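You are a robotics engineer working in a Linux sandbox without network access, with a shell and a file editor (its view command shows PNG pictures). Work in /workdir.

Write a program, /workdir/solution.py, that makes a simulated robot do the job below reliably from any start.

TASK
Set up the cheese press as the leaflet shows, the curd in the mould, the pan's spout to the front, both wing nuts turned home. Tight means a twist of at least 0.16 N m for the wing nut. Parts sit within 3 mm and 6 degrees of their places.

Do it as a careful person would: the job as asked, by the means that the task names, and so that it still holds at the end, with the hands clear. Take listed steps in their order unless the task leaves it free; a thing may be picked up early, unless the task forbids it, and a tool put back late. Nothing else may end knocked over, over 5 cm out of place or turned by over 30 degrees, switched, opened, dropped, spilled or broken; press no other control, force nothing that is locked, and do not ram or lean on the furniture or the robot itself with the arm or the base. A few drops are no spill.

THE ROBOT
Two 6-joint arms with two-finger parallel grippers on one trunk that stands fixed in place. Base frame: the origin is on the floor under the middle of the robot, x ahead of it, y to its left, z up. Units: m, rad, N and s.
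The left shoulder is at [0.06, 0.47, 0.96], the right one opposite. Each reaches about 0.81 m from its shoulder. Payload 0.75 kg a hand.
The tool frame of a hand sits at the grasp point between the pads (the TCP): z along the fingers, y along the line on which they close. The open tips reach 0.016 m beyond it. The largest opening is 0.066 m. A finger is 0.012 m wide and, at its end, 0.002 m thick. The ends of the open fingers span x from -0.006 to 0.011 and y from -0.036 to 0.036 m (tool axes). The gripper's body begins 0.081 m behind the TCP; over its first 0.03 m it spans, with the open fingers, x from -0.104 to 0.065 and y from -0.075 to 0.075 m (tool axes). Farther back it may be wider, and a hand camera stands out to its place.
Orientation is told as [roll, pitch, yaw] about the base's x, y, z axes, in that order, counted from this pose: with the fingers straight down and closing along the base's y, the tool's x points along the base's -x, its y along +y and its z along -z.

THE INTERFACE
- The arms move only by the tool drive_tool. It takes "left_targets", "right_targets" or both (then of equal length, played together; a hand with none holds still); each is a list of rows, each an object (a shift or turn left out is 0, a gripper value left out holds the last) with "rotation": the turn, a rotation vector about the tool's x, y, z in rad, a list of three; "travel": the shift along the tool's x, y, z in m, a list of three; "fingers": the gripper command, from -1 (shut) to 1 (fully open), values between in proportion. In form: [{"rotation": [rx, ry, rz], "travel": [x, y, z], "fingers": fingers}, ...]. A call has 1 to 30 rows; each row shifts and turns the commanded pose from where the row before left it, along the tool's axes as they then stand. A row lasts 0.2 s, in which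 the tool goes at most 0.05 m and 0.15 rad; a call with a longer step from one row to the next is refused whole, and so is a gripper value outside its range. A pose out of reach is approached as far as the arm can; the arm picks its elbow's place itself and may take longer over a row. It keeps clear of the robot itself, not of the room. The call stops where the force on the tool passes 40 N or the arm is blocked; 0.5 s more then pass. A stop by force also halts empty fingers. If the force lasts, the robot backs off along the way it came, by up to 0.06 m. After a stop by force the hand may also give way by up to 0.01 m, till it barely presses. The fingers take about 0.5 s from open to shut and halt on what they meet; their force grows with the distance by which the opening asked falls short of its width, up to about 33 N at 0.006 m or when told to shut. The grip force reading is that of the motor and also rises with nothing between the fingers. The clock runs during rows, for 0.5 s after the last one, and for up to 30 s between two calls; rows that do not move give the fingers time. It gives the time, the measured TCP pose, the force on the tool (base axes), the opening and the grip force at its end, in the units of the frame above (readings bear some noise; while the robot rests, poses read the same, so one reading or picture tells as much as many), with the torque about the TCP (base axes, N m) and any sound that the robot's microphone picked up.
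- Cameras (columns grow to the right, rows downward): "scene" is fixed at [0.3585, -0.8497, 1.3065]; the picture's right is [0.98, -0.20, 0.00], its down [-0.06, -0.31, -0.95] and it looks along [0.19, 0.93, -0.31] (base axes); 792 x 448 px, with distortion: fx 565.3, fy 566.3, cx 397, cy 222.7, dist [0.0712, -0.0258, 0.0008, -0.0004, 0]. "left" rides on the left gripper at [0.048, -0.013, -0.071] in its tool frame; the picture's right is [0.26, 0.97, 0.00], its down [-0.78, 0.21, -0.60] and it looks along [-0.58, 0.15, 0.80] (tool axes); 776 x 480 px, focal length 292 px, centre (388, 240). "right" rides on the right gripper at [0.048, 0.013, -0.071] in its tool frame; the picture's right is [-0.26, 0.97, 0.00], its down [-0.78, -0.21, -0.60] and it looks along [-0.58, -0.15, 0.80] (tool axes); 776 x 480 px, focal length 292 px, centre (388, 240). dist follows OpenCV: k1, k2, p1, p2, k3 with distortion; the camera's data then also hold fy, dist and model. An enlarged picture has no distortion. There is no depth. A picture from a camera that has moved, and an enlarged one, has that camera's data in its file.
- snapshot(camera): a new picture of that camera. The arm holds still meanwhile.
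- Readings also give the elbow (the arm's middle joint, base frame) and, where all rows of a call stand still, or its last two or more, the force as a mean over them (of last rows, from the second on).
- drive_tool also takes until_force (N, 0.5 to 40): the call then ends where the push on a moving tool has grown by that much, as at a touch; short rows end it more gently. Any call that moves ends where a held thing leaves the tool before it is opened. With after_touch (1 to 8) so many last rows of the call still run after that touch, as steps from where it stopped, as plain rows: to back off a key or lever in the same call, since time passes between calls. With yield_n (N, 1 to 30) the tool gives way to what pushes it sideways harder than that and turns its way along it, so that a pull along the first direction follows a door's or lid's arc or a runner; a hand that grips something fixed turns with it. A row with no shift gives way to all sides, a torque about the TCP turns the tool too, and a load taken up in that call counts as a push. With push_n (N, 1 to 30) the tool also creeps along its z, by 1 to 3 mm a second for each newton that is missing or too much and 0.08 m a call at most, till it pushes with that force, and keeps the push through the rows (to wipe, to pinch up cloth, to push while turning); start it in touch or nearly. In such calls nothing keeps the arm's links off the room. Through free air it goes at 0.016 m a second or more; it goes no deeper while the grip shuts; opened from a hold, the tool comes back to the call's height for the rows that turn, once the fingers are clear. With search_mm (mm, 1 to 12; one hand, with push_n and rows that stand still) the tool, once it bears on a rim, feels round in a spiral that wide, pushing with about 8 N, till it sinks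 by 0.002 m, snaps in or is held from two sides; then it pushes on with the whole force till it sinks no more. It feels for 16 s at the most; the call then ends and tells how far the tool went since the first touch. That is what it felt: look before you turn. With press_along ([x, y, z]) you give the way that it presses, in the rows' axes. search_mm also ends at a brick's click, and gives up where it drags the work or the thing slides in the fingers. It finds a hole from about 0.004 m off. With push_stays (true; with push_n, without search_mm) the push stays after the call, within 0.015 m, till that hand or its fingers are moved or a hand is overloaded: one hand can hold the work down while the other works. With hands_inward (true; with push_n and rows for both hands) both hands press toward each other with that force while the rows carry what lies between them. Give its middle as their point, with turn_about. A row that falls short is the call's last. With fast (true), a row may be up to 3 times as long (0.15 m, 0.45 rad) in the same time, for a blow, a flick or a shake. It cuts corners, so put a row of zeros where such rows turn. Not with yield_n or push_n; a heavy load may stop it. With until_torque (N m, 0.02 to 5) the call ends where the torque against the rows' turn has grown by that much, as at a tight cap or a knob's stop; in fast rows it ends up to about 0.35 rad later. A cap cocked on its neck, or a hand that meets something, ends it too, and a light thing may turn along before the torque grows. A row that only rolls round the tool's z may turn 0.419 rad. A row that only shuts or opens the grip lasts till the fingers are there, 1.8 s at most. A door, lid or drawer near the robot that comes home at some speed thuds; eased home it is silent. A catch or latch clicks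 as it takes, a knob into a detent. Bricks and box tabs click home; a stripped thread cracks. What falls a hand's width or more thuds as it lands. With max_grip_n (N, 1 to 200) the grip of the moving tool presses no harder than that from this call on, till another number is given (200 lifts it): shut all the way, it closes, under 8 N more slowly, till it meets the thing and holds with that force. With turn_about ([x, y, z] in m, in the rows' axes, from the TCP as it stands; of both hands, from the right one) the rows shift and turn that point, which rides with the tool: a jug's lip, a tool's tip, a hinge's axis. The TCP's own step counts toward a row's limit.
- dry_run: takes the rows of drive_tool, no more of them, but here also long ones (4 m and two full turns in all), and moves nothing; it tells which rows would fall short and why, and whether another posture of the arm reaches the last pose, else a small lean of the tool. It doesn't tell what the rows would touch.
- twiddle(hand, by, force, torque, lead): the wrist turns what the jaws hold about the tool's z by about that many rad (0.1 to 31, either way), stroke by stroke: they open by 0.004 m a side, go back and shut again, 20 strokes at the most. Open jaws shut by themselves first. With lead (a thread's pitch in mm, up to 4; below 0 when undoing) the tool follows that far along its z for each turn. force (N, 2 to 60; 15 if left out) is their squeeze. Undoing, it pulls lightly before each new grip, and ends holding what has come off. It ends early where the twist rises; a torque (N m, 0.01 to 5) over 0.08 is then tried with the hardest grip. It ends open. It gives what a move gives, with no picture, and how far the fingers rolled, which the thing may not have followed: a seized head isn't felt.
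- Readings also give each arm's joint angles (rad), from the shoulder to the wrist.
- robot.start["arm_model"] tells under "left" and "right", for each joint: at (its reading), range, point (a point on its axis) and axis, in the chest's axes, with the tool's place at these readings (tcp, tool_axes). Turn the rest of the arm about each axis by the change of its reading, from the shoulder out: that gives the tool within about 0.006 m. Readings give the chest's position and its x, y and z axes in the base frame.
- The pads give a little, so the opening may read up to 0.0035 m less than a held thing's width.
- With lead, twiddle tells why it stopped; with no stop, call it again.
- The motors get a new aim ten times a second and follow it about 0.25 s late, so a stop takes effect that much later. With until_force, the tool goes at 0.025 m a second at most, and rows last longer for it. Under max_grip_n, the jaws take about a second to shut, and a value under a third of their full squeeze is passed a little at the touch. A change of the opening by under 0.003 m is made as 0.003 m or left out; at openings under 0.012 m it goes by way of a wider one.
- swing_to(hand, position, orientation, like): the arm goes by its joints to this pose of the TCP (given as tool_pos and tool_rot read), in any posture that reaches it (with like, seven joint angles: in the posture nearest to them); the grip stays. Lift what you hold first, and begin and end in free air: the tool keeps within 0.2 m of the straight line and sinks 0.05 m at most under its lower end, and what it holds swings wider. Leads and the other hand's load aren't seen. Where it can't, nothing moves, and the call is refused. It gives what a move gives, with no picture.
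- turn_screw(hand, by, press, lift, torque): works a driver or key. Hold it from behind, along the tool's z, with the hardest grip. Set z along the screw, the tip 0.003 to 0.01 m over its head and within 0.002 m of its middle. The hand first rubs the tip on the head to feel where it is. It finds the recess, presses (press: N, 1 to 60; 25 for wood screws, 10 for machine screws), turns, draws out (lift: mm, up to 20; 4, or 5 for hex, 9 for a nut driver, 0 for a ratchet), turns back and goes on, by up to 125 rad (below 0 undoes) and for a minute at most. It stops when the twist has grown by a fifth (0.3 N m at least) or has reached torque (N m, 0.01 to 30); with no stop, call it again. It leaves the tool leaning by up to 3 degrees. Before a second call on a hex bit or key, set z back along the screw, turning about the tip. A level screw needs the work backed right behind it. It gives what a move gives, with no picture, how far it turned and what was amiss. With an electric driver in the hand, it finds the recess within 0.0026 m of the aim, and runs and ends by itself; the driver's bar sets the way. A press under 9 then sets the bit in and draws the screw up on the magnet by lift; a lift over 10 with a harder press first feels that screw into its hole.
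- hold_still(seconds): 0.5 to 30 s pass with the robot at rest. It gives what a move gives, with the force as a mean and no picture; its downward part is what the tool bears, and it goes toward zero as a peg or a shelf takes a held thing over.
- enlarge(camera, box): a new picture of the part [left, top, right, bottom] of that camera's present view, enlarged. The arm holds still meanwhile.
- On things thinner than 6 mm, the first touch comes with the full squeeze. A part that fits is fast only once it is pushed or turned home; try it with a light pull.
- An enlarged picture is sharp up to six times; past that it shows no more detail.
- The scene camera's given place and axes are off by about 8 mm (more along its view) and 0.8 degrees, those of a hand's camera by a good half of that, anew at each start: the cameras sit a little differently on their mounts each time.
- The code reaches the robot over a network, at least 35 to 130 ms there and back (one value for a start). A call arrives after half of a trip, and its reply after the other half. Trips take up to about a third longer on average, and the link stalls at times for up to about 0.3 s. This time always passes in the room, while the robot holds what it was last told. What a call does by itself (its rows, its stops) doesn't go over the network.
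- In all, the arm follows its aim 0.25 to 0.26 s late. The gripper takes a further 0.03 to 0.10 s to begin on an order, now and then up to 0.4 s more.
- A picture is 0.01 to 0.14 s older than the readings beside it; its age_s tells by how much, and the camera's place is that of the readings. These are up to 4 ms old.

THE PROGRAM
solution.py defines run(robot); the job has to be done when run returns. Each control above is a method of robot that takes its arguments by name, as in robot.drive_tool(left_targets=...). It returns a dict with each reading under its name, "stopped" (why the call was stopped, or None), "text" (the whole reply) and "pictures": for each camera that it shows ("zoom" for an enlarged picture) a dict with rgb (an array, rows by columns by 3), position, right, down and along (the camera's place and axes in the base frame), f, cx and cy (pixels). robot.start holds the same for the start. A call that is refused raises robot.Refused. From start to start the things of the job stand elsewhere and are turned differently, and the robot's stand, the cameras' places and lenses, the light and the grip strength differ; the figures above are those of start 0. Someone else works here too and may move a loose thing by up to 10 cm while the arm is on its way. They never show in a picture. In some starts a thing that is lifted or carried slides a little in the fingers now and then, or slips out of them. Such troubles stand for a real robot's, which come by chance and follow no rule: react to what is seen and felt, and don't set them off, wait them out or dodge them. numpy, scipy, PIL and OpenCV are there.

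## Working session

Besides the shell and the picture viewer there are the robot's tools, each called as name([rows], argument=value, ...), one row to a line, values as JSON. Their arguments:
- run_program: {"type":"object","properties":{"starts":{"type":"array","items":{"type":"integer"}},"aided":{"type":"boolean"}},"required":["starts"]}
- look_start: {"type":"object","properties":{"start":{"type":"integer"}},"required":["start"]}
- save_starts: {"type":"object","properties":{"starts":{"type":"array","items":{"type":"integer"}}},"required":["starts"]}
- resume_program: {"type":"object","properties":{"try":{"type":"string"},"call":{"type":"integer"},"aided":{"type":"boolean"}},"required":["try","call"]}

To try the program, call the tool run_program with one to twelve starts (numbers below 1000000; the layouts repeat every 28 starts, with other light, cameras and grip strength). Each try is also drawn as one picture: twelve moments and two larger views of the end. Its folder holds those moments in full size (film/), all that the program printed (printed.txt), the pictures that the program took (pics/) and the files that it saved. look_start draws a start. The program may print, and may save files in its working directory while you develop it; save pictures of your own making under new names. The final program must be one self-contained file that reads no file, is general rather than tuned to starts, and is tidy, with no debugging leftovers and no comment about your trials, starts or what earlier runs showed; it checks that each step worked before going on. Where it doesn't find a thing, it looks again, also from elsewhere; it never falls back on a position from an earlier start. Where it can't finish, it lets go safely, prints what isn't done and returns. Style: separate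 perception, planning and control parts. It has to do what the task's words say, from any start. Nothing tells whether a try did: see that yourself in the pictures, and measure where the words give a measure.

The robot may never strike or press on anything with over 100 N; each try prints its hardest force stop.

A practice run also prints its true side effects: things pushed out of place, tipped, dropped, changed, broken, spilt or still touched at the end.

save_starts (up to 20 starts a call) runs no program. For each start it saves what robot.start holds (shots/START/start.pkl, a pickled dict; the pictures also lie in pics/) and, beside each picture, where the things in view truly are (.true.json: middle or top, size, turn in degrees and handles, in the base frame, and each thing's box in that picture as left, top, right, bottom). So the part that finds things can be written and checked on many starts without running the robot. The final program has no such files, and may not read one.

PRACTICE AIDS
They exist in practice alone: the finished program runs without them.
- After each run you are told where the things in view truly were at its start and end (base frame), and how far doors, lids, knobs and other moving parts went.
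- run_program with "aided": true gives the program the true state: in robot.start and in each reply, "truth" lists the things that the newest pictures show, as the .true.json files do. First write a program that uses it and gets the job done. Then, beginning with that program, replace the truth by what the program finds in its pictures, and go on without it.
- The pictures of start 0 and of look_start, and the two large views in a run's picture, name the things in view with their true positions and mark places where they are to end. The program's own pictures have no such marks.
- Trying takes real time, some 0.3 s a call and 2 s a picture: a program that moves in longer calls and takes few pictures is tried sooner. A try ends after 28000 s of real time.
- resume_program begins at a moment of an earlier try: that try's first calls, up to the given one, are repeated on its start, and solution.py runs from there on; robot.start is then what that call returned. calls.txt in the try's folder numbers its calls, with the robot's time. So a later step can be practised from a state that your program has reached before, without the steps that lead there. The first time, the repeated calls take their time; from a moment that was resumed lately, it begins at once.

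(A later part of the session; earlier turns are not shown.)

```bash
cd /workdir && ls && wc -l src/*.py
```

```text
__pycache__
ba.py
calall.py
cl.py
dbg.pkl
dev.py
ed.py
exp
lg.py
m1.py
m2.py
m3.py
m4.py
m5.py
m6.py
mk.py
mk.sh
mkcal.py
o.png
o1.txt
o2.txt
old
pics
runs
sheet.py
shots
solution.py
src
start0
sv.py
t1.py
t10.py
t11.py
t12.py
t13.py
t14.py
t15.py
t16.py
t17.py
t18.py
t19.py
t2.py
t20.py
t21.py
t22.py
t23.py
t24.py
t25.py
t26.py
t27.py
t28.py
t29.py
t3.py
t30.py
t31.py
t32.py
t33.py
t34.py
t35.py
t36.py
t37.py
t38.py
t39.py
t4.py
t40.py
t41.py
t42.py
t43.py
t44.py
t45.py
t46.py
t47.py
t48.py
t49.py
t5.py
t6.py
t7.py
t8.py
t9.py
tr.py
truth_all.txt
util.py
   327 src/a_geometry.py
   101 src/b_models.py
   176 src/c_vision.py
   146 src/d_calibration.py
    86 src/e_search.py
   260 src/f_world.py
   461 src/g_plan.py
   220 src/h_press.py
   109 src/kin0.py
   161 src/m_control.py
   482 src/n_skills.py
    12 src/z_job.py
  2541 total
```

```bash
cd /workdir && cat src/a_geometry.py src/b_models.py
```

```text
"""Sets up the cheese press as its leaflet shows.

The file has these parts:
  GEOMETRY    poses, the arms' kinematics and the shapes of the hand and of the parts
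  PERCEPTION  calibration of the arms and cameras, finding and measuring the parts
  PLANNING    grasps, regrasps, free paths and a working place for the press
  CONTROL     precise moves of the soft arms
  THE JOB     the leaflet's steps, each checked before the next

Lengths are in metres, but in millimetres in the tables of shapes. A pose is a 4 x 4 matrix.
"""
import copy
import functools
import itertools
import math
from dataclasses import dataclass, field

import cv2
import numpy as np
from numpy.linalg import inv as invert
from numpy.linalg import norm
from scipy.ndimage import distance_transform_edt, map_coordinates
from scipy.sparse import csr_matrix
from scipy.sparse.csgraph import dijkstra
from scipy.spatial import ConvexHull
from scipy.spatial.distance import cdist
from scipy.spatial.transform import Rotation

# ======================================================================================
# GEOMETRY
# ======================================================================================

MM = 0.001
DEG = math.pi / 180
X, Y, Z = np.eye(3)
HOME = np.eye(4)


class Trouble(Exception):
    """A step did not work."""


def unit(v):
    return v / np.maximum(norm(v, axis=-1, keepdims=True), 1e-12)


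def wrap(angle, period=2 * math.pi):
    return (angle + period / 2) % period - period / 2


def shift(offset):
    offset = np.asarray(offset, float)
    pose = np.tile(HOME, offset.shape[:-1] + (1, 1))
    pose[..., :3, 3] = offset
    return pose


def turn(axis, angle=1.0):
    vector = np.asarray(angle, float)[..., None] * axis
    pose = np.tile(HOME, vector.shape[:-1] + (1, 1))
    pose[..., :3, :3] = Rotation.from_rotvec(vector.reshape(-1, 3)).as_matrix().reshape(pose[..., :3, :3].shape)
    return pose


def nudge(step):
    """The pose of a shift and a rotation vector."""
    return shift(step[..., :3]) @ turn(step[..., 3:])


def difference(a, b):
    """The shift and the rotation vector that lead from pose a to pose b, in the axes of a."""
    step = invert(a) @ b
    spin = Rotation.from_matrix(step[..., :3, :3].reshape(-1, 3, 3)).as_rotvec()
    return np.concatenate([step[..., :3, 3], spin.reshape(step.shape[:-2] + (3,))], -1)


def carry(pose, points):
    """Takes points from the frame of a pose to the frame in which the pose is given."""
    points = np.asarray(points, float)
    if points.ndim == 1:
        return pose[..., :3, :3] @ points + pose[..., :3, 3]
    return points @ np.swapaxes(pose[..., :3, :3], -1, -2) + pose[..., None, :3, 3]


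def place_of(pose):
    return pose[..., :3, 3]


def heading(pose, axis=0):
    return np.arctan2(pose[..., 1, axis], pose[..., 0, axis])


def slant(pose):
    """The angle between the z axis of a pose and the vertical."""
    return np.arccos(np.clip(pose[..., 2, 2], -1, 1))


def levelled(pose):
    return shift(place_of(pose)) @ turn(Z, heading(pose))


def leaning(azimuth, lean, spin=0.0):
    """A hand whose fingers point down, lean toward an azimuth and are spun about their length."""
    return turn(Z, azimuth) @ turn(Y, math.pi - np.asarray(lean)) @ turn(Z, spin)


def combinations(*values):
    return [grid.ravel() for grid in np.meshgrid(*values, indexing="ij")]


def circle(count):
    return np.arange(count) * 2 * math.pi / count


# ---- Kinematics: waist, shoulder, elbow, forearm roll, wrist bend, wrist roll ----------

UPPER_ARM = np.array([0.05955, 0.0, 0.3])
FOREARM = 0.3
WRIST_TO_TCP = 0.1997
JOINT_RANGE = np.array([[-3.054, -1.815, 0.035, -3.054, -1.832, -3.054],
                        [3.054, 1.221, 3.106, 3.054, 2.199, 3.054]])


def link_poses(shoulder, q):
    """The poses of the upper arm, the forearm, the wrist and the tool."""
    upper = shift(shoulder) @ turn(Z, q[..., 0]) @ turn(Y, q[..., 1])
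    fore = upper @ shift(UPPER_ARM) @ turn(Y, q[..., 2])
    wrist = fore @ shift(FOREARM * Z) @ turn(Z, q[..., 3]) @ turn(Y, q[..., 4])
    return upper, fore, wrist, wrist @ turn(Z, q[..., 5]) @ shift(WRIST_TO_TCP * Z)


def tool_pose(shoulder, q):
    return link_poses(shoulder, q)[3]


def joint_angles(shoulder, tool):
    """The posture with the elbow up that gives a tool pose; NaN where it is out of reach."""
    wrist = place_of(tool) - WRIST_TO_TCP * tool[..., :3, 2] - shoulder
    upper, crook = norm(UPPER_ARM), math.atan2(UPPER_ARM[0], UPPER_ARM[2])
    cosine = ((wrist ** 2).sum(-1) - upper ** 2 - FOREARM ** 2) / (2 * upper * FOREARM)
    bend = np.arccos(np.clip(cosine, -1, 1))
    waist = np.arctan2(wrist[..., 1], wrist[..., 0])
    lift = (np.arctan2(norm(wrist[..., :2], axis=-1), wrist[..., 2]) - crook
            - np.arctan2(FOREARM * np.sin(bend), upper + FOREARM * np.cos(bend)))
    rest = invert(turn(Z, waist) @ turn(Y, lift + bend + crook)) @ tool
    q = np.stack([waist, lift, bend + crook, np.arctan2(rest[..., 1, 2], rest[..., 0, 2]),
                  slant(rest), np.arctan2(rest[..., 2, 1], -rest[..., 2, 0])], -1)
    return np.where((abs(cosine) < 1)[..., None], q, np.nan)


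# ---- Solids: each tells its edges, what it hides and how far points are from it --------

def along_lines(starts, ends, step):
    """Points along line segments, and the direction at each."""
    counts = np.maximum(1, np.round(norm(ends - starts, axis=1) / step)).astype(int)
    line = np.repeat(np.arange(len(starts)), counts)
    share = (np.arange(len(line)) - np.repeat(np.cumsum(counts) - counts, counts) + 0.5) / counts[line]
    return starts[line] + share[:, None] * (ends - starts)[line], unit(ends - starts)[line]


def along_ring(radius, centre, step):
    angle = circle(max(12, round(2 * math.pi * radius / step)))
    outward = np.stack([np.cos(angle), np.sin(angle), 0 * angle], 1)
    return centre + radius * outward, np.cross(Z, outward)


def joined(pieces):
    return tuple(np.concatenate(column) for column in zip(*pieces))


class Lathe:
    """A solid turned about an upright axis; the profile lists (r, z) anticlockwise."""
    CELL = 0.25 * MM

    def __init__(self, profile, at=(0, 0, 0)):
        self.a = np.array(profile, float) * MM
        self.b = np.roll(self.a, -1, axis=0)
        self.table_start = np.array([0, self.a[:, 1].min() - 0.03])
        self.at = np.array(at, float) * MM
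        self.corners = np.concatenate([along_ring(r, self.at + z * Z, 1)[0] for r, z in self.a])

    def edges(self, eye, step):
        pieces = [along_ring(r, self.at + z * Z, step) for r, z in self.a if r > 0]
        eye = eye - self.at
        for (r0, z0), (r1, z1) in zip(self.a, self.b):
            if z1 - z0 > 2 * MM and r0 + r1 > 0:
                cosine = (r0 + (r1 - r0) * (eye[2] - z0) / (z1 - z0)) / max(norm(eye[:2]), 1e-9)
                if abs(cosine) < 1:
                    angle = math.atan2(eye[1], eye[0]) + np.array([-1, 1]) * math.acos(cosine)
                    out = np.stack([np.cos(angle), np.sin(angle), 0 * angle], 1)
                    pieces.append(along_lines(self.at + r0 * out + z0 * Z, self.at + r1 * out + z1 * Z, step))
        return joined(pieces)

    def skin(self, step):
        """Points all over the surface."""
        profile = np.r_[self.a, along_lines(self.a, self.b, step)[0]]
        return np.concatenate([along_ring(r, self.at + z * Z, step)[0] for r, z in profile if r > 0])

    def entry(self, eye, rays):
        """The multiple of each ray at which it first meets the solid."""
        eye = eye - self.at
        (r0, z0), (r1, z1) = self.a.T[:, :, None], self.b.T[:, :, None]
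        rise, flare = np.where(z1 == z0, 1e-7, z1 - z0), r1 - r0
        u0, u1 = r0 * rise + flare * (eye[2] - z0), flare * rays[:, 2]
        a = rise ** 2 * (rays[:, :2] ** 2).sum(1) - u1 ** 2
        b = rise ** 2 * (rays[:, :2] @ eye[:2]) - u0 * u1
        c = rise ** 2 * (eye[:2] @ eye[:2]) - u0 ** 2
        with np.errstate(all="ignore"):
            t = (np.array([-1, 1])[:, None, None] * np.sqrt(b * b - a * c) - b) / a
            t = np.where(z1 == z0, (z0 - eye[2]) / rays[:, 2], t)
            r = np.hypot(eye[0] + t * rays[:, 0], eye[1] + t * rays[:, 1])
            share = ((r - r0) * flare + (eye[2] + t * rays[:, 2] - z0) * rise) / (flare ** 2 + rise ** 2)
            return np.where((t > 0) & (share >= 0) & (share <= 1) & (r0 + r1 > 0), t, np.inf).min((0, 1))

    def table(self):
        """Signed distances from the profile, by radius and height."""
        inside = np.zeros(np.int32((self.a.max(0) - self.table_start + 0.03) / self.CELL), np.uint8)
        cv2.fillPoly(inside, [np.int32(np.rint((self.a - self.table_start)[:, ::-1] / self.CELL))], 1)
        return np.float32(distance_transform_edt(1 - inside) - distance_transform_edt(inside)) * self.CELL

    def distance(self, points):
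        x, y, z = (points - self.at).T
        row, column = np.sqrt(x * x + y * y) / self.CELL, (z - self.table_start[1]) / self.CELL
        i, j = np.minimum(row, len(self.table) - 1), column.clip(0, self.table.shape[1] - 1)
        return self.table[np.int32(i + 0.5), np.int32(j + 0.5)] + np.sqrt((row - i) ** 2 + (column - j) ** 2) * self.CELL


class Hull:
    """A convex solid round the given corners."""

    def __init__(self, corners):
        self.corners = np.array(corners, float) * MM
        hull = ConvexHull(self.corners)
        self.planes = np.unique(hull.equations.round(7), axis=0)
        ends, normals = [], []
        for face, neighbours in enumerate(hull.neighbors):
            for corner, other in enumerate(neighbours):
                pair = hull.equations[[face, other], :3]
                if other > face and pair[0] @ pair[1] < 0.9999:
                    ends.append(self.corners[np.delete(hull.simplices[face], corner)])
                    normals.append(pair)
        self.ends, self.normals = np.array(ends), np.array(normals)
        self.sharp = (self.normals[:, 0] * self.normals[:, 1]).sum(1) < math.cos(50 * DEG)

    def edges(self, eye, step):
        facing = np.einsum("efi,ei->ef", self.normals, eye - self.ends[:, 0]) > 0
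        shown = (facing[:, 0] != facing[:, 1]) | (facing[:, 0] & self.sharp)
        return along_lines(self.ends[shown, 0], self.ends[shown, 1], step)

    def skin(self, step):
        spans = zip(self.corners.min(0), self.corners.max(0))
        grid = np.stack(combinations(*[np.arange(low + step / 2, high, step) for low, high in spans]), 1)
        heights = grid @ self.planes[:, :3].T + self.planes[:, 3]
        near = (heights < 0).all(1)[:, None] & (heights > -step)
        faces = (grid[:, None] - heights[..., None] * self.planes[:, :3])[near]
        faces = faces[self.distance(faces) < 1e-6]
        return np.r_[self.corners, along_lines(self.ends[:, 0], self.ends[:, 1], step)[0], faces]

    def entry(self, eye, rays):
        speed = self.planes[:, :3] @ rays.T
        t = -(self.planes @ np.append(eye, 1))[:, None] / np.where(speed == 0, 1e-12, speed)
        first, last = np.where(speed < 0, t, 0).max(0), np.where(speed >= 0, t, np.inf).min(0)
        return np.where(first < last, first, np.inf)

    def distance(self, points):
        return (self.planes[:, :3] @ points.T + self.planes[:, 3:]).max(0)


def box(xs, ys, zs):
    return Hull(list(itertools.product(xs, ys, zs)))


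def slab(length, width, z0, z1, rounding):
    arc = [(length / 2 - rounding * (1 - math.cos(a)), width / 2 - rounding * (1 - math.sin(a)))
           for a in np.linspace(0, math.pi / 2, 4)]
    return Hull([(x * i, y * j, z) for x, y in arc for i in (-1, 1) for j in (-1, 1) for z in (z0, z1)])


class Placed:
    """A solid or a shape at a pose."""

    def __init__(self, shape, pose):
        self.shape, self.pose, self.inverse = shape, pose, invert(pose)
        self.corners = carry(pose, shape.corners)

    def edges(self, eye, step):
        points, directions = self.shape.edges(carry(self.inverse, eye), step)
        return carry(self.pose, points), directions @ self.pose[:3, :3].T

    def entry(self, eye, rays):
        return self.shape.entry(carry(self.inverse, eye), rays @ self.pose[:3, :3])

    def distance(self, points):
        return self.shape.distance(carry(self.inverse, points))


class Shape:
    """Solids that make one body, with the rims of drilled holes as (radius, x, y, z)."""

    def __init__(self, *solids, holes=()):
        self.solids, self.holes = solids, np.array(holes, float) * MM
        self.corners = np.concatenate([solid.corners for solid in solids])
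        self.low, self.high = self.corners.min(0), self.corners.max(0)
        self.centre = (self.low + self.high) / 2
        self.radius = norm(self.corners - self.centre, axis=1).max()

    def edges(self, eye, step):
        return joined([solid.edges(eye, step) for solid in self.solids]
                      + [along_ring(hole[0], hole[1:], step) for hole in self.holes])

    def entry(self, eye, rays):
        first = np.full(len(rays), np.inf)
        near = norm(np.cross(unit(rays), self.centre - eye), axis=1) < self.radius
        if near.any():
            first[near] = np.min([solid.entry(eye, rays[near]) for solid in self.solids], 0)
        return first

    def distance(self, points):
        return np.min([solid.distance(points) for solid in self.solids], 0)

    def skin(self, step):
        return np.concatenate([solid.skin(step) for solid in self.solids])

    def hull(self):
        return Hull(self.corners / MM)


# ---- The hand, in the tool frame --------------------------------------------------------

FULL_OPENING = 0.066
PICTURE_SIZE, FOCAL_LENGTH = np.array([776, 480]), 292.0
CAMERA_MOUNT = {"left": nudge(np.array([0.04806, -0.01282, -0.07036, -0.54401, -0.4187, 1.26392])),
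                "right": nudge(np.array([0.04806, 0.01274, -0.07101, -0.44755, -0.5824, 1.75929]))}
FINGER_TIP = np.array([3.9, 0, 16.1]) * MM

# A finger's corners as (x, distance out from the jaw, z).
FINGER_BLADE = ([(x, out, 16.1) for x in (-1.1, 8.9) for out in (0, 2)]
                + [(x, out, -40) for x in (-21.3, 19.6) for out in (5.6, 26.2)])
FINGER_ROOT = [(x, out, z) for x, z in ((-21, -38), (19, -38), (-28, -62), (31, -52), (22, -84), (-26, -84))
               for out in (5, 33)]
FINGER_EDGES = np.array([[(8.59, 2.05, 16.1), (18.04, 21.88, -30)], [(8.9, 0, 16.1), (17.53, 5.05, -30)],
                         [(-1.12, 0, 16.06), (-21.27, 5.52, -40)], [(8.9, 0, 16.1), (-1.12, 0, 16.06)],
                         [(2.35, 1.88, -1.25), (7.74, 5.05, -30)], [(2.35, 1.88, -1.25), (-11.16, 5.52, -40)]])
HAND_BODY = [box((-30, 28), (-75, 75), (-110, -81)), box((-105, -45), (-23, 23), (-132, -81)),
             box((42, 65), (-26, 26), (-100, -72)), box((-45, 30), (-30, 30), (-200, -110))]
HAND_CORNERS = np.concatenate([solid.corners for solid in HAND_BODY])


def both_fingers(corners, opening):
    return [(np.array(corners) + [0, opening / MM / 2, 0]) * [1, side, 1] for side in (1, -1)]


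@functools.lru_cache(64)
def fingers_shape(opening):
    return Shape(*[Hull(corners) for piece in (FINGER_BLADE, FINGER_ROOT) for corners in both_fingers(piece, opening)])


def hand_shape(opening):
    return Shape(*fingers_shape(opening).solids, *HAND_BODY)


class FingerEdges:
    """The sharp edges of the open fingers, which the hand's camera always sees."""
    centre, radius = np.array([0, 0, -0.01]), 0.04

    def __init__(self, opening):
        self.lines = np.concatenate(both_fingers(FINGER_EDGES, opening)) * MM

    def edges(self, _eye, step):
        return along_lines(self.lines[:, 0], self.lines[:, 1], step)

    @staticmethod
    def entry(_eye, rays):
        return np.full(len(rays), np.inf)


# ---- The parts; each stands on the origin of its frame ----------------------------------

ROD_X, ROD_TOP, BAR_TOP = 0.095, 0.235, 0.1715
WING = [(8, 3.3), (18, 8), (23, 17), (23, 20.5), (19.3, 24), (15.4, 23.7), (8, 14.2)]

PLINTH, PLINTH_ROOM = slab(240, 160, 2, 28, 12), Shape(slab(280, 200, -10, 60, 30))
PLINTH_RIM = along_lines(*PLINTH.ends[(PLINTH.ends[..., 2] < 3 * MM).all(1)].swapaxes(0, 1), 8 * MM)[0] + 5 * MM * Z
RODS = [Lathe([(0, 0), (7.2, 0), (7.2, 6.5), (3.8, 6.5), (3.8, 206), (3, 207), (0, 207)], (x, 0, 28)) for x in (-95, 95)]
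PEGS = [Lathe([(0, 0), (3.5, 0), (3.5, 7), (1.5, 9.5), (0, 9.5)], (x, y, 28)) for x in (-45.7, 45.7) for y in (-45.7, 45.7)]
RESTS = Shape(*[box((-18, 18), (y - 8, y + 8), (10, 18)) for y in (-20, -85)])
STAKES = Shape(*[Lathe([(0, 0), (3.5, 0), (3.5, 16), (0, 16)], (0, y, 10)) for y in (50, 110)])
UPRIGHT, ON_ITS_SIDE, UPSIDE_DOWN = turn(X, np.array([0, 90, 180]) * DEG)


@dataclass(eq=False)
class Kind:
    """A kind of thing. Its shape repeats after a turn by the period (0: round), and if reversible, upside down."""
    name: str
    material: str
    shape: Shape
    period: float = 0.0
    reversible: bool = False
    rests: tuple = (UPRIGHT,)


BASE = Kind("base", "wood", Shape(PLINTH, *RODS, *PEGS), math.pi)
PAN = Kind("pan", "pale", Shape(
    Lathe([(0, 0), (60, 0), (60, 18), (57.4, 18), (56.4, 17), (56.4, 3.5), (0, 3.5)]),
    box((-9, -7), (-88, -59), (1.5, 14.4)), box((7, 9), (-88, -59), (1.5, 14.4)), box((-7, 7), (-88, -59), (1.5, 4))),
    2 * math.pi)
GRID = Kind("grid", "green", Shape(
    Lathe([(0, 0), (55.6, 0), (55.6, 5), (45.1, 5), (45.1, 11), (42.8, 11), (40.8, 8.8), (40.8, 5), (0, 5)]),
    box((49, 53), (-10, 10), (5, 34))), 2 * math.pi)
MOULD = Kind("mould", "pale", Shape(Lathe([(36.4, 0), (40.1, 0), (40.1, 75), (37.7, 75), (36.4, 74)])),
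             rests=(UPRIGHT, ON_ITS_SIDE))
CURD = Kind("curd", "curd", Shape(Lathe([(0, 0), (29, 0), (32, 4), (32, 51), (28, 55), (0, 55)])), reversible=True,
            rests=(UPRIGHT, ON_ITS_SIDE))
FOLLOWER = Kind("follower", "blue", Shape(Lathe([(0, 0), (35.8, 0), (35.8, 10), (9, 10), (9, 26), (7, 28), (0, 28)])))
PUSHER = Kind("pusher", "wood", Shape(
    Lathe([(11, 0), (18, 0), (18, 50), (6, 50), (6, 62), (4, 64), (0, 64), (0, 21), (9.7, 21), (9.7, 1.5)])),
    rests=(UPRIGHT, ON_ITS_SIDE))
BAR = Kind("bar", "wood", Shape(slab(232, 36, 0, 20, 6), holes=[(5, -95, 0, 20), (5, 95, 0, 20), (6.5, 0, 0, 20)]),
           math.pi, reversible=True)
SPRING = Kind("spring", "coil", Shape(Lathe([(6.3, 0.4), (8.7, 0.4), (8.7, 39.6), (6.3, 39.6)])), reversible=True,
              rests=(UPRIGHT, ON_ITS_SIDE))
WASHER = Kind("washer", "dark", Shape(Lathe([(4.25, 0), (13, 0), (13, 5), (5, 5), (4.25, 4.2)])), reversible=True)
NUT = Kind("nut", "brass", Shape(Lathe([(5, 0), (9, 0), (9, 14), (5, 14), (4.2, 13), (4.2, 1)]),
                                 *[Hull([(side * x, y, z) for x, z in WING for y in (-2, 2)]) for side in (-1, 1)]),
           math.pi, rests=(UPRIGHT, ON_ITS_SIDE))
BOARD = Kind("board", "board", Shape(slab(270, 320, 0, 10, 15)), math.pi)
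```

```bash
cd /workdir && cat src/c_vision.py src/e_search.py
```

```text
# ======================================================================================
# PERCEPTION
# ======================================================================================

class View:
    """A picture and the pose of the camera that took it."""

    def __init__(self, picture, pose):
        self.rgb = np.ascontiguousarray(picture["rgb"], np.uint8)
        self.focal, self.centre = picture["f"], np.array([picture["cx"], picture["cy"]]) - PIXEL_CENTRE
        self.size = np.array(self.rgb.shape[1::-1])
        self.pose = pose
        self.blockers = []
        self._blurred = {}

    @property
    def eye(self):
        return place_of(self.pose)

    def project(self, points):
        local = carry(invert(self.pose), points)
        depth = np.maximum(local[..., 2], 1e-3)
        return local[..., :2] / depth[..., None] * self.focal + self.centre, depth

    def rays(self, pixels):
        flat = (pixels - self.centre) / self.focal
        return np.concatenate([flat, np.ones_like(flat[..., :1])], -1) @ self.pose[:3, :3].T

    def on_level(self, pixels, height):
        rays = self.rays(pixels)
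        return self.eye + rays * (height - self.eye[2]) / np.minimum(rays[..., 2:], -1e-3)

    def frames(self, pixels, margin=2):
        return ((pixels >= margin) & (pixels < self.size - 1 - margin)).all(-1)

    def shows(self, points, bodies=()):
        """Which points lie in the picture with neither the fingers nor a body in front."""
        shown = self.frames(self.project(points)[0])
        for shape, pose in itertools.chain(self.blockers, bodies):
            if shown.any():
                eye = carry(invert(pose), self.eye)
                rays = (points[shown] - self.eye) @ pose[:3, :3]
                shown[shown] = shape.entry(eye, rays) > 1 - 0.6 * MM / norm(rays, axis=1)
        return shown

    def colours(self, pixels, blur=1.0):
        """The colours at a table of pixels."""
        level = max(0, round(2 * math.log2(blur)))
        if level not in self._blurred:
            self._blurred[level] = cv2.GaussianBlur(np.float32(self.rgb), (0, 0), 0.7 * 2 ** (level / 2))
        return cv2.remap(self._blurred[level], np.float32(pixels), None, cv2.INTER_LINEAR,
                         borderMode=cv2.BORDER_REPLICATE)


def blank_view(pose):
    """What a hand camera would frame from a pose."""
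    return View({"rgb": np.zeros((*PICTURE_SIZE[::-1], 3), np.uint8), "f": FOCAL_LENGTH,
                 "cx": PICTURE_SIZE[0] / 2, "cy": PICTURE_SIZE[1] / 2}, pose)


TONES = np.float32([[0.2, 0.3, 0.1], [1.5, -1.5, 0], [0, 1.2, -1.2]]).T
PIXEL_CENTRE = 0.5


# ---- Fitting a shape's edges to pictures ----------------------------------------------

@dataclass
class EdgeTrace:
    """Contrast across the expected edges of a body, sampled along their normals."""
    gain: np.ndarray
    stride: np.ndarray
    contrast: np.ndarray
    weight: np.ndarray

    SAMPLES = 9

    def peaks(self):
        """Where contrast peaks (in strides off the expected edge), and how strongly."""
        before, here, after = self.contrast[:, :-2], self.contrast[:, 1:-1], self.contrast[:, 2:]
        peak = (here > before) & (here >= after)
        offset = np.where(peak, 0.5 * (before - after) / np.minimum(before - 2 * here + after, -1e-9), 0)
        return np.arange(1 - self.SAMPLES, self.SAMPLES) + offset, peak * here ** 2 / (here ** 2 + 0.05 ** 2)


def visible_edges(view, shape, pose, others=(), step=None):
    eye = carry(invert(pose), view.eye)
    step = step or min(shape.radius / 20, max(0.1, norm(eye - shape.centre) - shape.radius) * 12 / view.focal)
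    points, directions = shape.edges(eye, step)
    points, directions = carry(pose, points), directions @ pose[:3, :3].T
    shown = view.shows(points, [(shape, pose), *others])
    return points[shown], directions[shown]


def trace_edges(view, points, directions, pivot, reach):
    pixels, depth = view.project(points)
    tangent = view.project(points + 0.1 * MM * directions)[0] - pixels
    weight = np.minimum(1, norm(tangent, axis=1) * depth / (0.1 * MM * view.focal))
    tangent = unit(tangent)
    normal = tangent[:, ::-1] * [1, -1]
    stride = max(0.7, reach * view.focal / np.median(depth) / (EdgeTrace.SAMPLES - 1))
    across = np.arange(-EdgeTrace.SAMPLES - 1, EdgeTrace.SAMPLES + 2) * stride
    table = pixels[:, None] + across[:, None] * normal[:, None]
    colours = np.array([view.colours(table + k * max(1.5, stride) * tangent[:, None], stride) for k in (-1, 0, 1)])
    left, middle, right = colours / np.exp(np.log(colours[1] + 20).mean(1, keepdims=True)) @ TONES
    mean = (left + middle + right) / 3
    contrast = norm(mean[:, 2:] - mean[:, :-2], axis=2) - 0.5 * norm(left - right, axis=2)[:, 1:-1]
    local = np.c_[normal * view.focal, -(normal * (pixels - view.centre)).sum(1)] / depth[:, None]
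    pull = local @ view.pose[:3, :3].T / stride
    gain = np.c_[pull, np.cross(points - place_of(pivot), pull)].reshape(-1, 2, 3) @ pivot[:3, :3]
    return EdgeTrace(gain.reshape(-1, 6), stride * depth / view.focal, np.maximum(contrast, 0), weight)


def trace_body(views, shape, pose, pivot, reach, others=(), step=None):
    traces = []
    for view in views:
        points, directions = visible_edges(view, shape, pose, others, step)
        if len(points) > 5:
            traces.append(vars(trace_edges(view, points, directions, pivot, reach)).values())
    return EdgeTrace(*joined(traces)) if traces else None


def matched_edges(trace, step, tolerance):
    """For each point the offset of the most likely edge, and the trust in it."""
    offsets, strength = trace.peaks()
    likelihood = strength * np.exp(-0.5 * ((offsets - (trace.gain @ step)[:, None]) / tolerance) ** 2)
    best = likelihood.argmax(1)[:, None]
    return np.take_along_axis(offsets, best, 1)[:, 0], np.take_along_axis(likelihood, best, 1)[:, 0] * trace.weight


def best_jump(trace, spread):
    """The one of many trial steps that lays the most edges on contrast."""
    limit = np.minimum(2.5 * spread, (trace.SAMPLES - 1) / np.maximum(np.percentile(abs(trace.gain), 90, axis=0), 1e-9))
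    trials = np.random.default_rng(0).uniform(-1, 1, (1200, 6)) * limit
    trials[:400] *= np.linspace(0, 1, 400)[:, None]
    keep = slice(None, None, 1 + len(trace.gain) // 600)
    worth = np.pad(trace.contrast[keep] / (trace.contrast[keep] + 0.1) * trace.weight[keep, None], ((0, 0), (1, 1)))
    column = np.clip(np.rint(trials @ trace.gain[keep].T) + trace.SAMPLES + 1, 0, worth.shape[1] - 1).astype(int)
    return trials[worth[np.arange(len(worth)), column].sum(1).argmax()]


def fit_pose(views, shape, pose, spread, reaches, pivot=None, others=()):
    """Moves a body until its edges lie on those in the pictures.

    The spread tells how far off the pose may be along and about the axes of the pivot; the reaches how
    far edges are looked for, round by round. Returns the pose and the share of edges that were found.
    """
    pivot = shift(carry(pose, shape.centre)) if pivot is None else pivot
    spread, held = np.maximum(spread, 1e-6), invert(pivot) @ pose
    total, support = np.zeros(6), 0.0
    for number, reach in enumerate(reaches):
        moved = pivot @ nudge(total)
        trace = trace_body(views, shape, moved @ held, moved, reach, others)
        if trace is None:
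            return pose, 0.0
        step = best_jump(trace, spread) if number == 0 else np.zeros(6)
        for tolerance in (2.5, 2.0, 1.5, 1.2, 1.0):
            offset, trust = matched_edges(trace, step, tolerance)
            weighted = trace.gain.T * trust * min(60 / len(trust), 0.4)
            step = np.linalg.solve(weighted @ trace.gain + np.diag(spread ** -2), weighted @ offset - total / spread ** 2)
        total = difference(pivot, moved @ nudge(step))
        support = matched_edges(trace, step, 1.2)[1].sum() / trace.weight.sum()
    return pivot @ nudge(total) @ held, support


def seek_pose(views, shape, pose, spread, reaches, pivot=None, others=()):
    """Like fit_pose; where that finds few edges, it is tried again from guesses round the first."""
    best = fit_pose(views, shape, pose, spread, reaches, pivot, others)
    if best[1] < 0.5 and reaches[0] > 5 * MM:
        pivot = shift(carry(pose, shape.centre)) if pivot is None else pivot
        for step in np.random.default_rng(0).choice([-1.5, 0, 1.5], (8, 6)) * spread:
            guess = pivot @ nudge(step) @ invert(pivot)
            other = fit_pose(views, shape, guess @ pose, spread, reaches, guess @ pivot, others)
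            best = other if other[1] > best[1] + 0.04 else best
    return best


# ---- Finding things: colours say where to look, edges say what is there -----------------

# The mean and the spread of a material's log brightness, warmth and purple tint.
MATERIALS = {"dark": [(4.0, -0.03, -0.01), (0.35, 0.08, 0.03)], "board": [(4.35, 0.34, 0.07), (0.3, 0.1, 0.035)],
             "wood": [(4.95, 0.25, -0.06), (0.3, 0.06, 0.03)], "brass": [(4.4, 0.52, -0.23), (0.5, 0.13, 0.08)],
             "curd": [(5.2, 0.1, -0.07), (0.25, 0.045, 0.025)], "green": [(4.8, -0.07, -0.45), (0.3, 0.07, 0.1)],
             "blue": [(4.7, -0.45, -0.03), (0.3, 0.09, 0.04)], "pale": [(4.95, 0.01, 0.0), (0.4, 0.06, 0.025)]}


def material_odds(rgb):
    """How likely each pixel shows each material (0 to 255); the picture's greys set its white balance."""
    tone = np.log(cv2.GaussianBlur(np.float32(rgb), (0, 0), 1.3) + 8) @ np.float32([[0, 0.5, 0.5], [1, 0, -1], [0, -0.5, 0.5]])
    for _ in range(2):
        tone[..., 1:] -= np.median(tone[norm(tone[..., 1:], axis=-1) < 0.2][::20, 1:], axis=0)
    odds = np.array([(1 + np.square((tone - mean) / spread) @ np.float32([1 / 8] * 3)) ** -6
                     for mean, spread in np.float32([*MATERIALS.values()])])
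    odds = dict(zip(MATERIALS, odds / (odds.sum(0) + 1e-5)))
    grey = np.float32(rgb[..., 1])
    glitter = cv2.GaussianBlur(abs(grey - cv2.GaussianBlur(grey, (0, 0), 2)), (0, 0), 2)
    odds["coil"] = (odds["pale"] + odds["dark"]) * glitter ** 2 / (glitter ** 2 + 16 ** 2)
    return {material: np.uint8(255 * share) for material, share in odds.items()}


def best_views(shots, point, count):
    """The shots that show a point largest and most from above."""
    shown = [shot for shot in shots if shot.shows(point[None])[0]]
    return sorted(shown, key=lambda shot: -shot.focal * (shot.eye - point)[2] / norm(shot.eye - point) ** 2)[:count]


def edge_support(views, shape, pose, others=()):
    trace = trace_body(views, shape, pose, pose, 2 * MM, others)
    return matched_edges(trace, np.zeros(6), 1.2)[1].sum() / trace.weight.sum() if trace else 0.0


def stencil(shape, orientation, cell):
    """Weighs a shape's outline from above against a band round it."""
    half = math.ceil(shape.radius / cell) + 6
    spots = (np.indices((2 * half + 1,) * 2).reshape(2, -1).T - half) * cell
    rays = np.insert(spots, 2, -50, axis=1) @ orientation[:3, :3]
    inside = np.float32(np.isfinite(shape.entry(shape.centre + 50 * orientation[2, :3], rays))).reshape(2 * half + 1, -1)
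    band = cv2.dilate(inside, np.ones((11, 11))) - cv2.dilate(inside, np.ones((3, 3)))
    return inside / inside.sum() - band / band.sum()


class Survey:
    """What a number of shots agree to show of the workplace."""
    CELL, LOW = 2 * MM, 16 * MM

    def __init__(self, shots, height):
        self.shots, self.height, self.chart = shots, height, Chart(*WORKPLACE, self.CELL)
        self.odds = [material_odds(shot.rgb) for shot in shots]
        self.levels = {}

    def share(self, material, level=LOW):
        """The share of a material in the views of each spot on a level above the counter."""
        if level not in self.levels:
            votes, total = 0, 0.02
            for shot, odds in zip(self.shots, self.odds):
                pixels, steepness = self.chart.lookup(shot, self.height + level)
                weight = (steepness > 0.4) * steepness ** 4
                votes += weight * np.array([cv2.remap(layer, pixels, None, cv2.INTER_LINEAR) for layer in odds.values()])
                total += weight
            self.levels[level] = dict(zip(self.odds[0], votes / total / 255))
        return self.levels[level][material]

    def guesses(self, kind):
        """Likely poses of a thing by its colour and outline, with their scores."""
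        coarse = math.ceil(kind.shape.radius / 0.045)
        for rest in kind.rests:
            stature = np.ptp(carry(rest, kind.shape.corners)[:, 2])
            share = self.share(kind.material)
            if 0.036 < stature < 0.1:
                share = np.minimum(share, self.share(kind.material, round(stature, 2)))
            share = cv2.blur(share, (coarse, coarse))[::coarse, ::coarse]
            pattern = stencil(kind.shape, rest, coarse * self.CELL)
            period = 2 * math.pi if rest is ON_ITS_SIDE else kind.period
            yaws = np.arange(0, period + 1e-6, min(0.3, 0.012 / kind.shape.radius))
            scores = np.array([cv2.filter2D(share, -1, cv2.warpAffine(
                pattern, cv2.getRotationMatrix2D((len(pattern) // 2,) * 2, yaw / DEG, 1), pattern.shape)) for yaw in yaws])
            best = scores.max(0)
            for row, column in np.argwhere((best == cv2.dilate(best, np.ones((11, 11)))) & (best > 0.08)):
                pose = turn(Z, yaws[scores[:, row, column].argmax()]) @ rest @ shift(-kind.shape.centre)
                foot = self.height - carry(pose, kind.shape.corners)[:, 2].min()
                yield best[row, column], shift([*self.chart.spots[row * coarse, column * coarse], foot]) @ pose
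```

```bash
cd /workdir && cat src/f_world.py
```

```text
# ---- What is known of the workplace ------------------------------------------------------

@dataclass(eq=False)
class Thing:
    kind: Kind
    pose: np.ndarray

    @property
    def body(self):
        return self.kind.shape, self.pose

    @property
    def centre(self):
        return carry(self.pose, self.kind.shape.centre)

    @property
    def corners(self):
        return carry(self.pose, self.kind.shape.corners)

    def distance(self, points):
        return self.kind.shape.distance(carry(invert(self.pose), points))


@dataclass
class Load:
    """A held thing: its pose in the tool frame and its width there; its pose when it last slid, and how well it was seen."""
    thing: Thing
    pose: np.ndarray
    width: float
    anchor: np.ndarray = None
    support: float = 0.5


class World:
    """The counter, the things on it and the backdrop: the leaflet and whatever else stands behind the work."""
    BACKDROP_SLOPE = 0.4

    def __init__(self, height):
        self.height, self.things, self.fixtures = height, [], []
        self.seated = {}
        self.front, self.side = None, None
        self.chart, self.backdrop = None, None

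    def all(self, kind):
        return [thing for thing in self.things if thing.kind is kind]

    @property
    def base(self):
        return self.all(BASE)[0]

    @property
    def press(self):
        return [self.base, *self.seated.values()]

    def part(self, kind):
        return next(part for part in self.press if part.kind is kind)

    def move_press(self, pose):
        """Takes the parts that are seated along with the base."""
        for part in self.seated.values():
            part.pose = levelled(pose) @ invert(self.base.pose) @ part.pose
        self.base.pose = levelled(pose)

    def with_pose(self, thing, pose):
        """A copy in which one thing stands elsewhere."""
        world = copy.copy(self)
        world.things = [Thing(other.kind, pose) if other is thing else other for other in self.things]
        return world

    def bodies(self, without=()):
        return [thing.body for thing in self.things if thing not in without] + self.fixtures

    def ground(self, points):
        """The height of the counter, board, rest or plinth under points."""
        points = np.atleast_2d(points)
        floors = [board.body for board in self.all(BOARD)] + [(PLINTH, base.pose) for base in self.all(BASE)]
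        heights = np.full(len(points), self.height)
        for shape, pose in floors + [body for body in self.fixtures if body[0] is RESTS]:
            top = shape.corners[:, 2].max()
            probes = carry(invert(pose), points) * [1, 1, 0] + (top - MM) * Z
            heights = np.where(shape.distance(probes) < 0, np.maximum(heights, self.height + top), heights)
        return heights

    def room_behind(self, points):
        """How far points are from the backdrop."""
        if self.backdrop is None:
            return np.ones(len(points))
        sheared = points[:, :2] - np.outer(points[:, 2] - self.height, [self.BACKDROP_SLOPE, 0])
        return map_coordinates(self.backdrop, self.chart.pixel(sheared).T[::-1], order=0, mode="nearest")

    def has_room_for(self, thing):
        """Whether a thing could be there: near the boards, before the backdrop and in no other thing."""
        centre = thing.centre[None]
        for other in self.things:
            solid = {BOARD: None, BASE: PLINTH}.get(other.kind, other.kind.shape.hull)
            if solid and Placed(solid, other.pose).distance(centre)[0] < (-5 if other.kind is BASE else 6) * MM:
                return False
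        if self.backdrop is None:
            return centre[0, 0] < 0.7
        return (self.room_behind(centre)[0] > -0.05 and centre[0, 0] > self.front - 0.02
                and min(board.distance(centre)[0] for board in self.all(BOARD)) < 0.22)

    def chart_counter(self, survey):
        """Finds the counter's edges, which are a little beyond the boards, and the backdrop."""
        self.chart, dark = survey.chart, survey.share("dark", 0)
        spots = np.dstack([self.chart.spots, np.full(self.chart.spots.shape[:2], self.height + 5 * MM)])
        x, y = spots[:, 0, 0], spots[0, :, 1]
        near, self.side = np.min([board.corners[:, :2].min(0) for board in self.all(BOARD)], 0)
        beyond = (np.median(dark[:, abs(y) < 0.3], axis=1) < 0.5) & (x < near - 0.01)
        self.front = np.clip(x[beyond].max(initial=0), near - 0.045, near - 0.012)
        known = np.min([thing.distance(spots.reshape(-1, 3)) for thing in self.things], 0).reshape(dark.shape) < 8 * MM
        behind = np.outer(x > min(board.centre[0] for board in self.all(BOARD)) + 0.135, y > self.side - 0.07)
        foreign = cv2.morphologyEx(np.uint8((dark < 0.25) & behind & ~known), cv2.MORPH_OPEN, np.ones((15, 15)))
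        foreign = cv2.morphologyEx(np.maximum.accumulate(foreign, 0), cv2.MORPH_CLOSE, np.ones((1, 41)))
        self.backdrop = (distance_transform_edt(1 - foreign) - distance_transform_edt(foreign)) * self.chart.cell

    def chart_fixtures(self, survey):
        """One of the boards carries two rests and two stakes."""
        wood = survey.share("wood", 20 * MM)
        marks = np.array([solid.corners.mean(0) for solid in STAKES.solids + RESTS.solids])
        marks = np.r_[marks[:2], marks[2:] + 16 * MM * X, marks[2:] - 16 * MM * X]
        poses = [board.pose @ turn(Z, angle) for board in self.all(BOARD) for angle in (0, math.pi)]
        pose = max(poses, key=lambda pose: np.median(map_coordinates(wood, survey.chart.pixel(carry(pose, marks)).T[::-1])))
        self.fixtures = [(RESTS, pose), (STAKES, pose)]


SURE, DOUBTFUL = 0.48, 0.25


def measure_afresh(world, shots, kind, pose):
    """Fits a thing from a rough guess; returns it with the share of its edges that were found."""
    shape, centre = kind.shape, carry(pose, kind.shape.centre)
    ground = world.ground(centre)[0]
    pose = shift((ground - world.height) * Z) @ pose
    views, others = best_views(shots, np.array([*centre[:2], ground + 0.01]), 5), world.bodies(world.all(BOARD))
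    propped = world.ground(carry(pose, shape.corners * 1.1)).max() > ground and kind not in (BASE, BOARD)
    tilt = 10 * DEG if propped or slant(pose) > 1 else 1 * DEG
    reach = np.clip(shape.radius / 4, 6 * MM, 12 * MM)
    spread = np.r_[reach / 2, reach / 2, 4 * MM if propped else 1 * MM, tilt, tilt, 10 * DEG]
    pose, support = fit_pose(views, shape, pose, spread, [reach, reach / 2, 3 * MM], others=others)
    if kind.period == 2 * math.pi:
        pose = max(pose @ turn(Z, circle(40)), key=lambda turned: edge_support(views, shape, turned, others))
    pose, support = fit_pose(views, shape, pose, spread / 2, np.array([4, 2, 1.5]) * MM, others=others)
    shown, whole = (sum(len(visible_edges(view, shape, pose, hiding)[0]) for view in views) for hiding in (others, ()))
    return Thing(kind, pose), support * min(1, len(views) / 2, 1.5 * shown / max(whole, 1))


def search(world, survey, kind, near=None):
    """Things of a kind that are not yet known, with their support: first the sure ones, then the doubtful."""
    doubtful = []
    for _, pose in sorted(survey.guesses(kind), key=lambda guess: -guess[0]):
        guess = Thing(kind, pose)
        if world.has_room_for(guess) and (near is None or norm(guess.centre[:2] - near[:2]) < 0.2):
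            thing, support = measure_afresh(world, survey.shots, kind, pose)
            if support > SURE and world.has_room_for(thing):
                yield thing, support
            else:
                doubtful.append((thing, support))
            if len(doubtful) > 0.6 / kind.shape.radius:
                break
    for thing, support in sorted(doubtful, key=lambda find: -find[1])[:4]:
        if support > DOUBTFUL and world.has_room_for(thing):
            yield thing, support


# ---- Keeping track of things ---------------------------------------------------------------

SEEN, FAINT = 0.3, 0.22


def doubt(across, upward, tilt, spin):
    """How far a pose may be off, from millimetres and degrees."""
    return np.array([across * MM, across * MM, upward * MM, tilt * DEG, tilt * DEG, spin * DEG])


def narrowing(reach):
    """Search widths that halve down to a millimetre."""
    return [*reach * MM / 2.0 ** np.arange(math.ceil(math.log2(reach))), MM]


def measure_thing(world, shots, thing, spread, reach, enough=SEEN):
    """Corrects the pose of a thing from pictures; false if they do not show it there.

    The pan's heading hangs on its shiny spout alone, so it is left to measure_heading.
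    """
    others = world.bodies([thing, *world.all(BOARD), *[shot.arm.load.thing for shot in shots if shot.arm.load]])
    middle = shift(carry(thing.pose, thing.kind.shape.centre * Z))
    spread = spread * [1, 1, 1, 1, 1, thing.kind is not PAN]
    pose, support = seek_pose(shots, *thing.body, spread, narrowing(reach), middle, others)
    if support > enough:
        thing.pose = pose
    return support > enough


def measure_on_guide(world, shot, thing, way):
    """Finds a thing that was let go over its seat: there, or hung up on its way down; false if it is not seen."""
    others, fits = world.bodies([thing, *world.all(BOARD)]), []
    for lift in np.arange(0, way + 6 * MM, 6 * MM):
        pose = shift(lift * Z) @ thing.pose
        spread = doubt(2, 1.5, 5 if lift else 2, 3 * (thing.kind is not PAN))
        pose, support = fit_pose([shot], thing.kind.shape, pose, spread, narrowing(5), shift(place_of(pose)), others)
        fits.append((pose, support - 0.06 * (lift > 0)))
        if support > SURE:
            break
    pose, support = max(fits, key=lambda fit: fit[1])
    if support > FAINT:
        thing.pose = pose
    return support > FAINT


def measure_heading(shots, thing, others, span):
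    """Turns a round thing about its axis until its spout, tab or wings lie where the pictures show them."""
    feature = Shape(*thing.kind.shape.solids[1:])
    turned = thing.pose @ turn(Z, np.linspace(-span, span, 73))
    scores = [edge_support(shots, feature, pose, [(thing.kind.shape, pose), *others]) for pose in turned]
    thing.pose = turned[np.convolve(scores, [1, 2, 1], "same").argmax()]


def measure_press(world, shots, spread, reach, pivot=None):
    """Corrects the pose of the base with all that is seated on it; false if the pictures do not show it there."""
    whole = Shape(*[Placed(part.kind.shape, invert(world.base.pose) @ part.pose) for part in world.press])
    others = world.bodies([*world.press, *world.all(BOARD), *[shot.arm.load.thing for shot in shots if shot.arm.load]])
    pose, support = seek_pose(shots, whole, world.base.pose, spread, narrowing(reach), pivot, others)
    if support > SEEN:
        world.move_press(pose)
    return support > SEEN


def measure_nut(world, shot, nut):
    """Corrects the place of the press at one rod, and the height and heading of the nut on it."""
    if not measure_press(world, [shot], doubt(1.5, 1, 0, 0), 4):
        return False
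    measure_heading([shot], nut, [], 90 * DEG)
    return measure_thing(world, [shot], nut, doubt(0.1, 0.7, 0, 3), 2)


def measure_load(shot, load):
    """Corrects the pose of a thing in the fingers; false if it is not seen."""
    shape, views, pivot = load.thing.kind.shape, [shot.in_hand()], shift(FINGER_TIP - 4 * MM * Z)
    scale, guess = np.repeat([MM, DEG], 3), load.pose if load.anchor is None else load.anchor
    pose, support = fit_pose(views, shape, guess, scale * [2, 1, 2, 2, 4, 2], narrowing(3), pivot)
    slid = load.anchor is None
    if support < max(SEEN, 0.9 * load.support):
        other = seek_pose(views, shape, load.pose, scale * [5, 1, 5, 3, 10, 3], narrowing(10), pivot)
        if other[1] > support + 0.05:
            (pose, support), slid = other, True
    if support > FAINT:
        load.pose, load.anchor, load.support = pose, pose if slid else guess, support
    return support > FAINT


def lettering(shot, base, side):
    """How much busier the middle of a long side of the plinth is than its ends."""
    x, z = np.meshgrid(np.arange(-100, 100, 0.4), np.arange(9, 18, 0.4))
    points = carry(base.pose, np.stack([x, np.full_like(x, side * 80), z], -1) * MM)
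    strip = shot.colours(shot.project(points)[0]).mean((0, 2))
    busy = abs(np.log(strip / np.convolve(strip, np.ones(15) / 15, "same")))
    return np.median(busy[abs(x[0]) < 48]) / np.median(busy[(abs(x[0]) > 60) & (abs(x[0]) < 95)])
```

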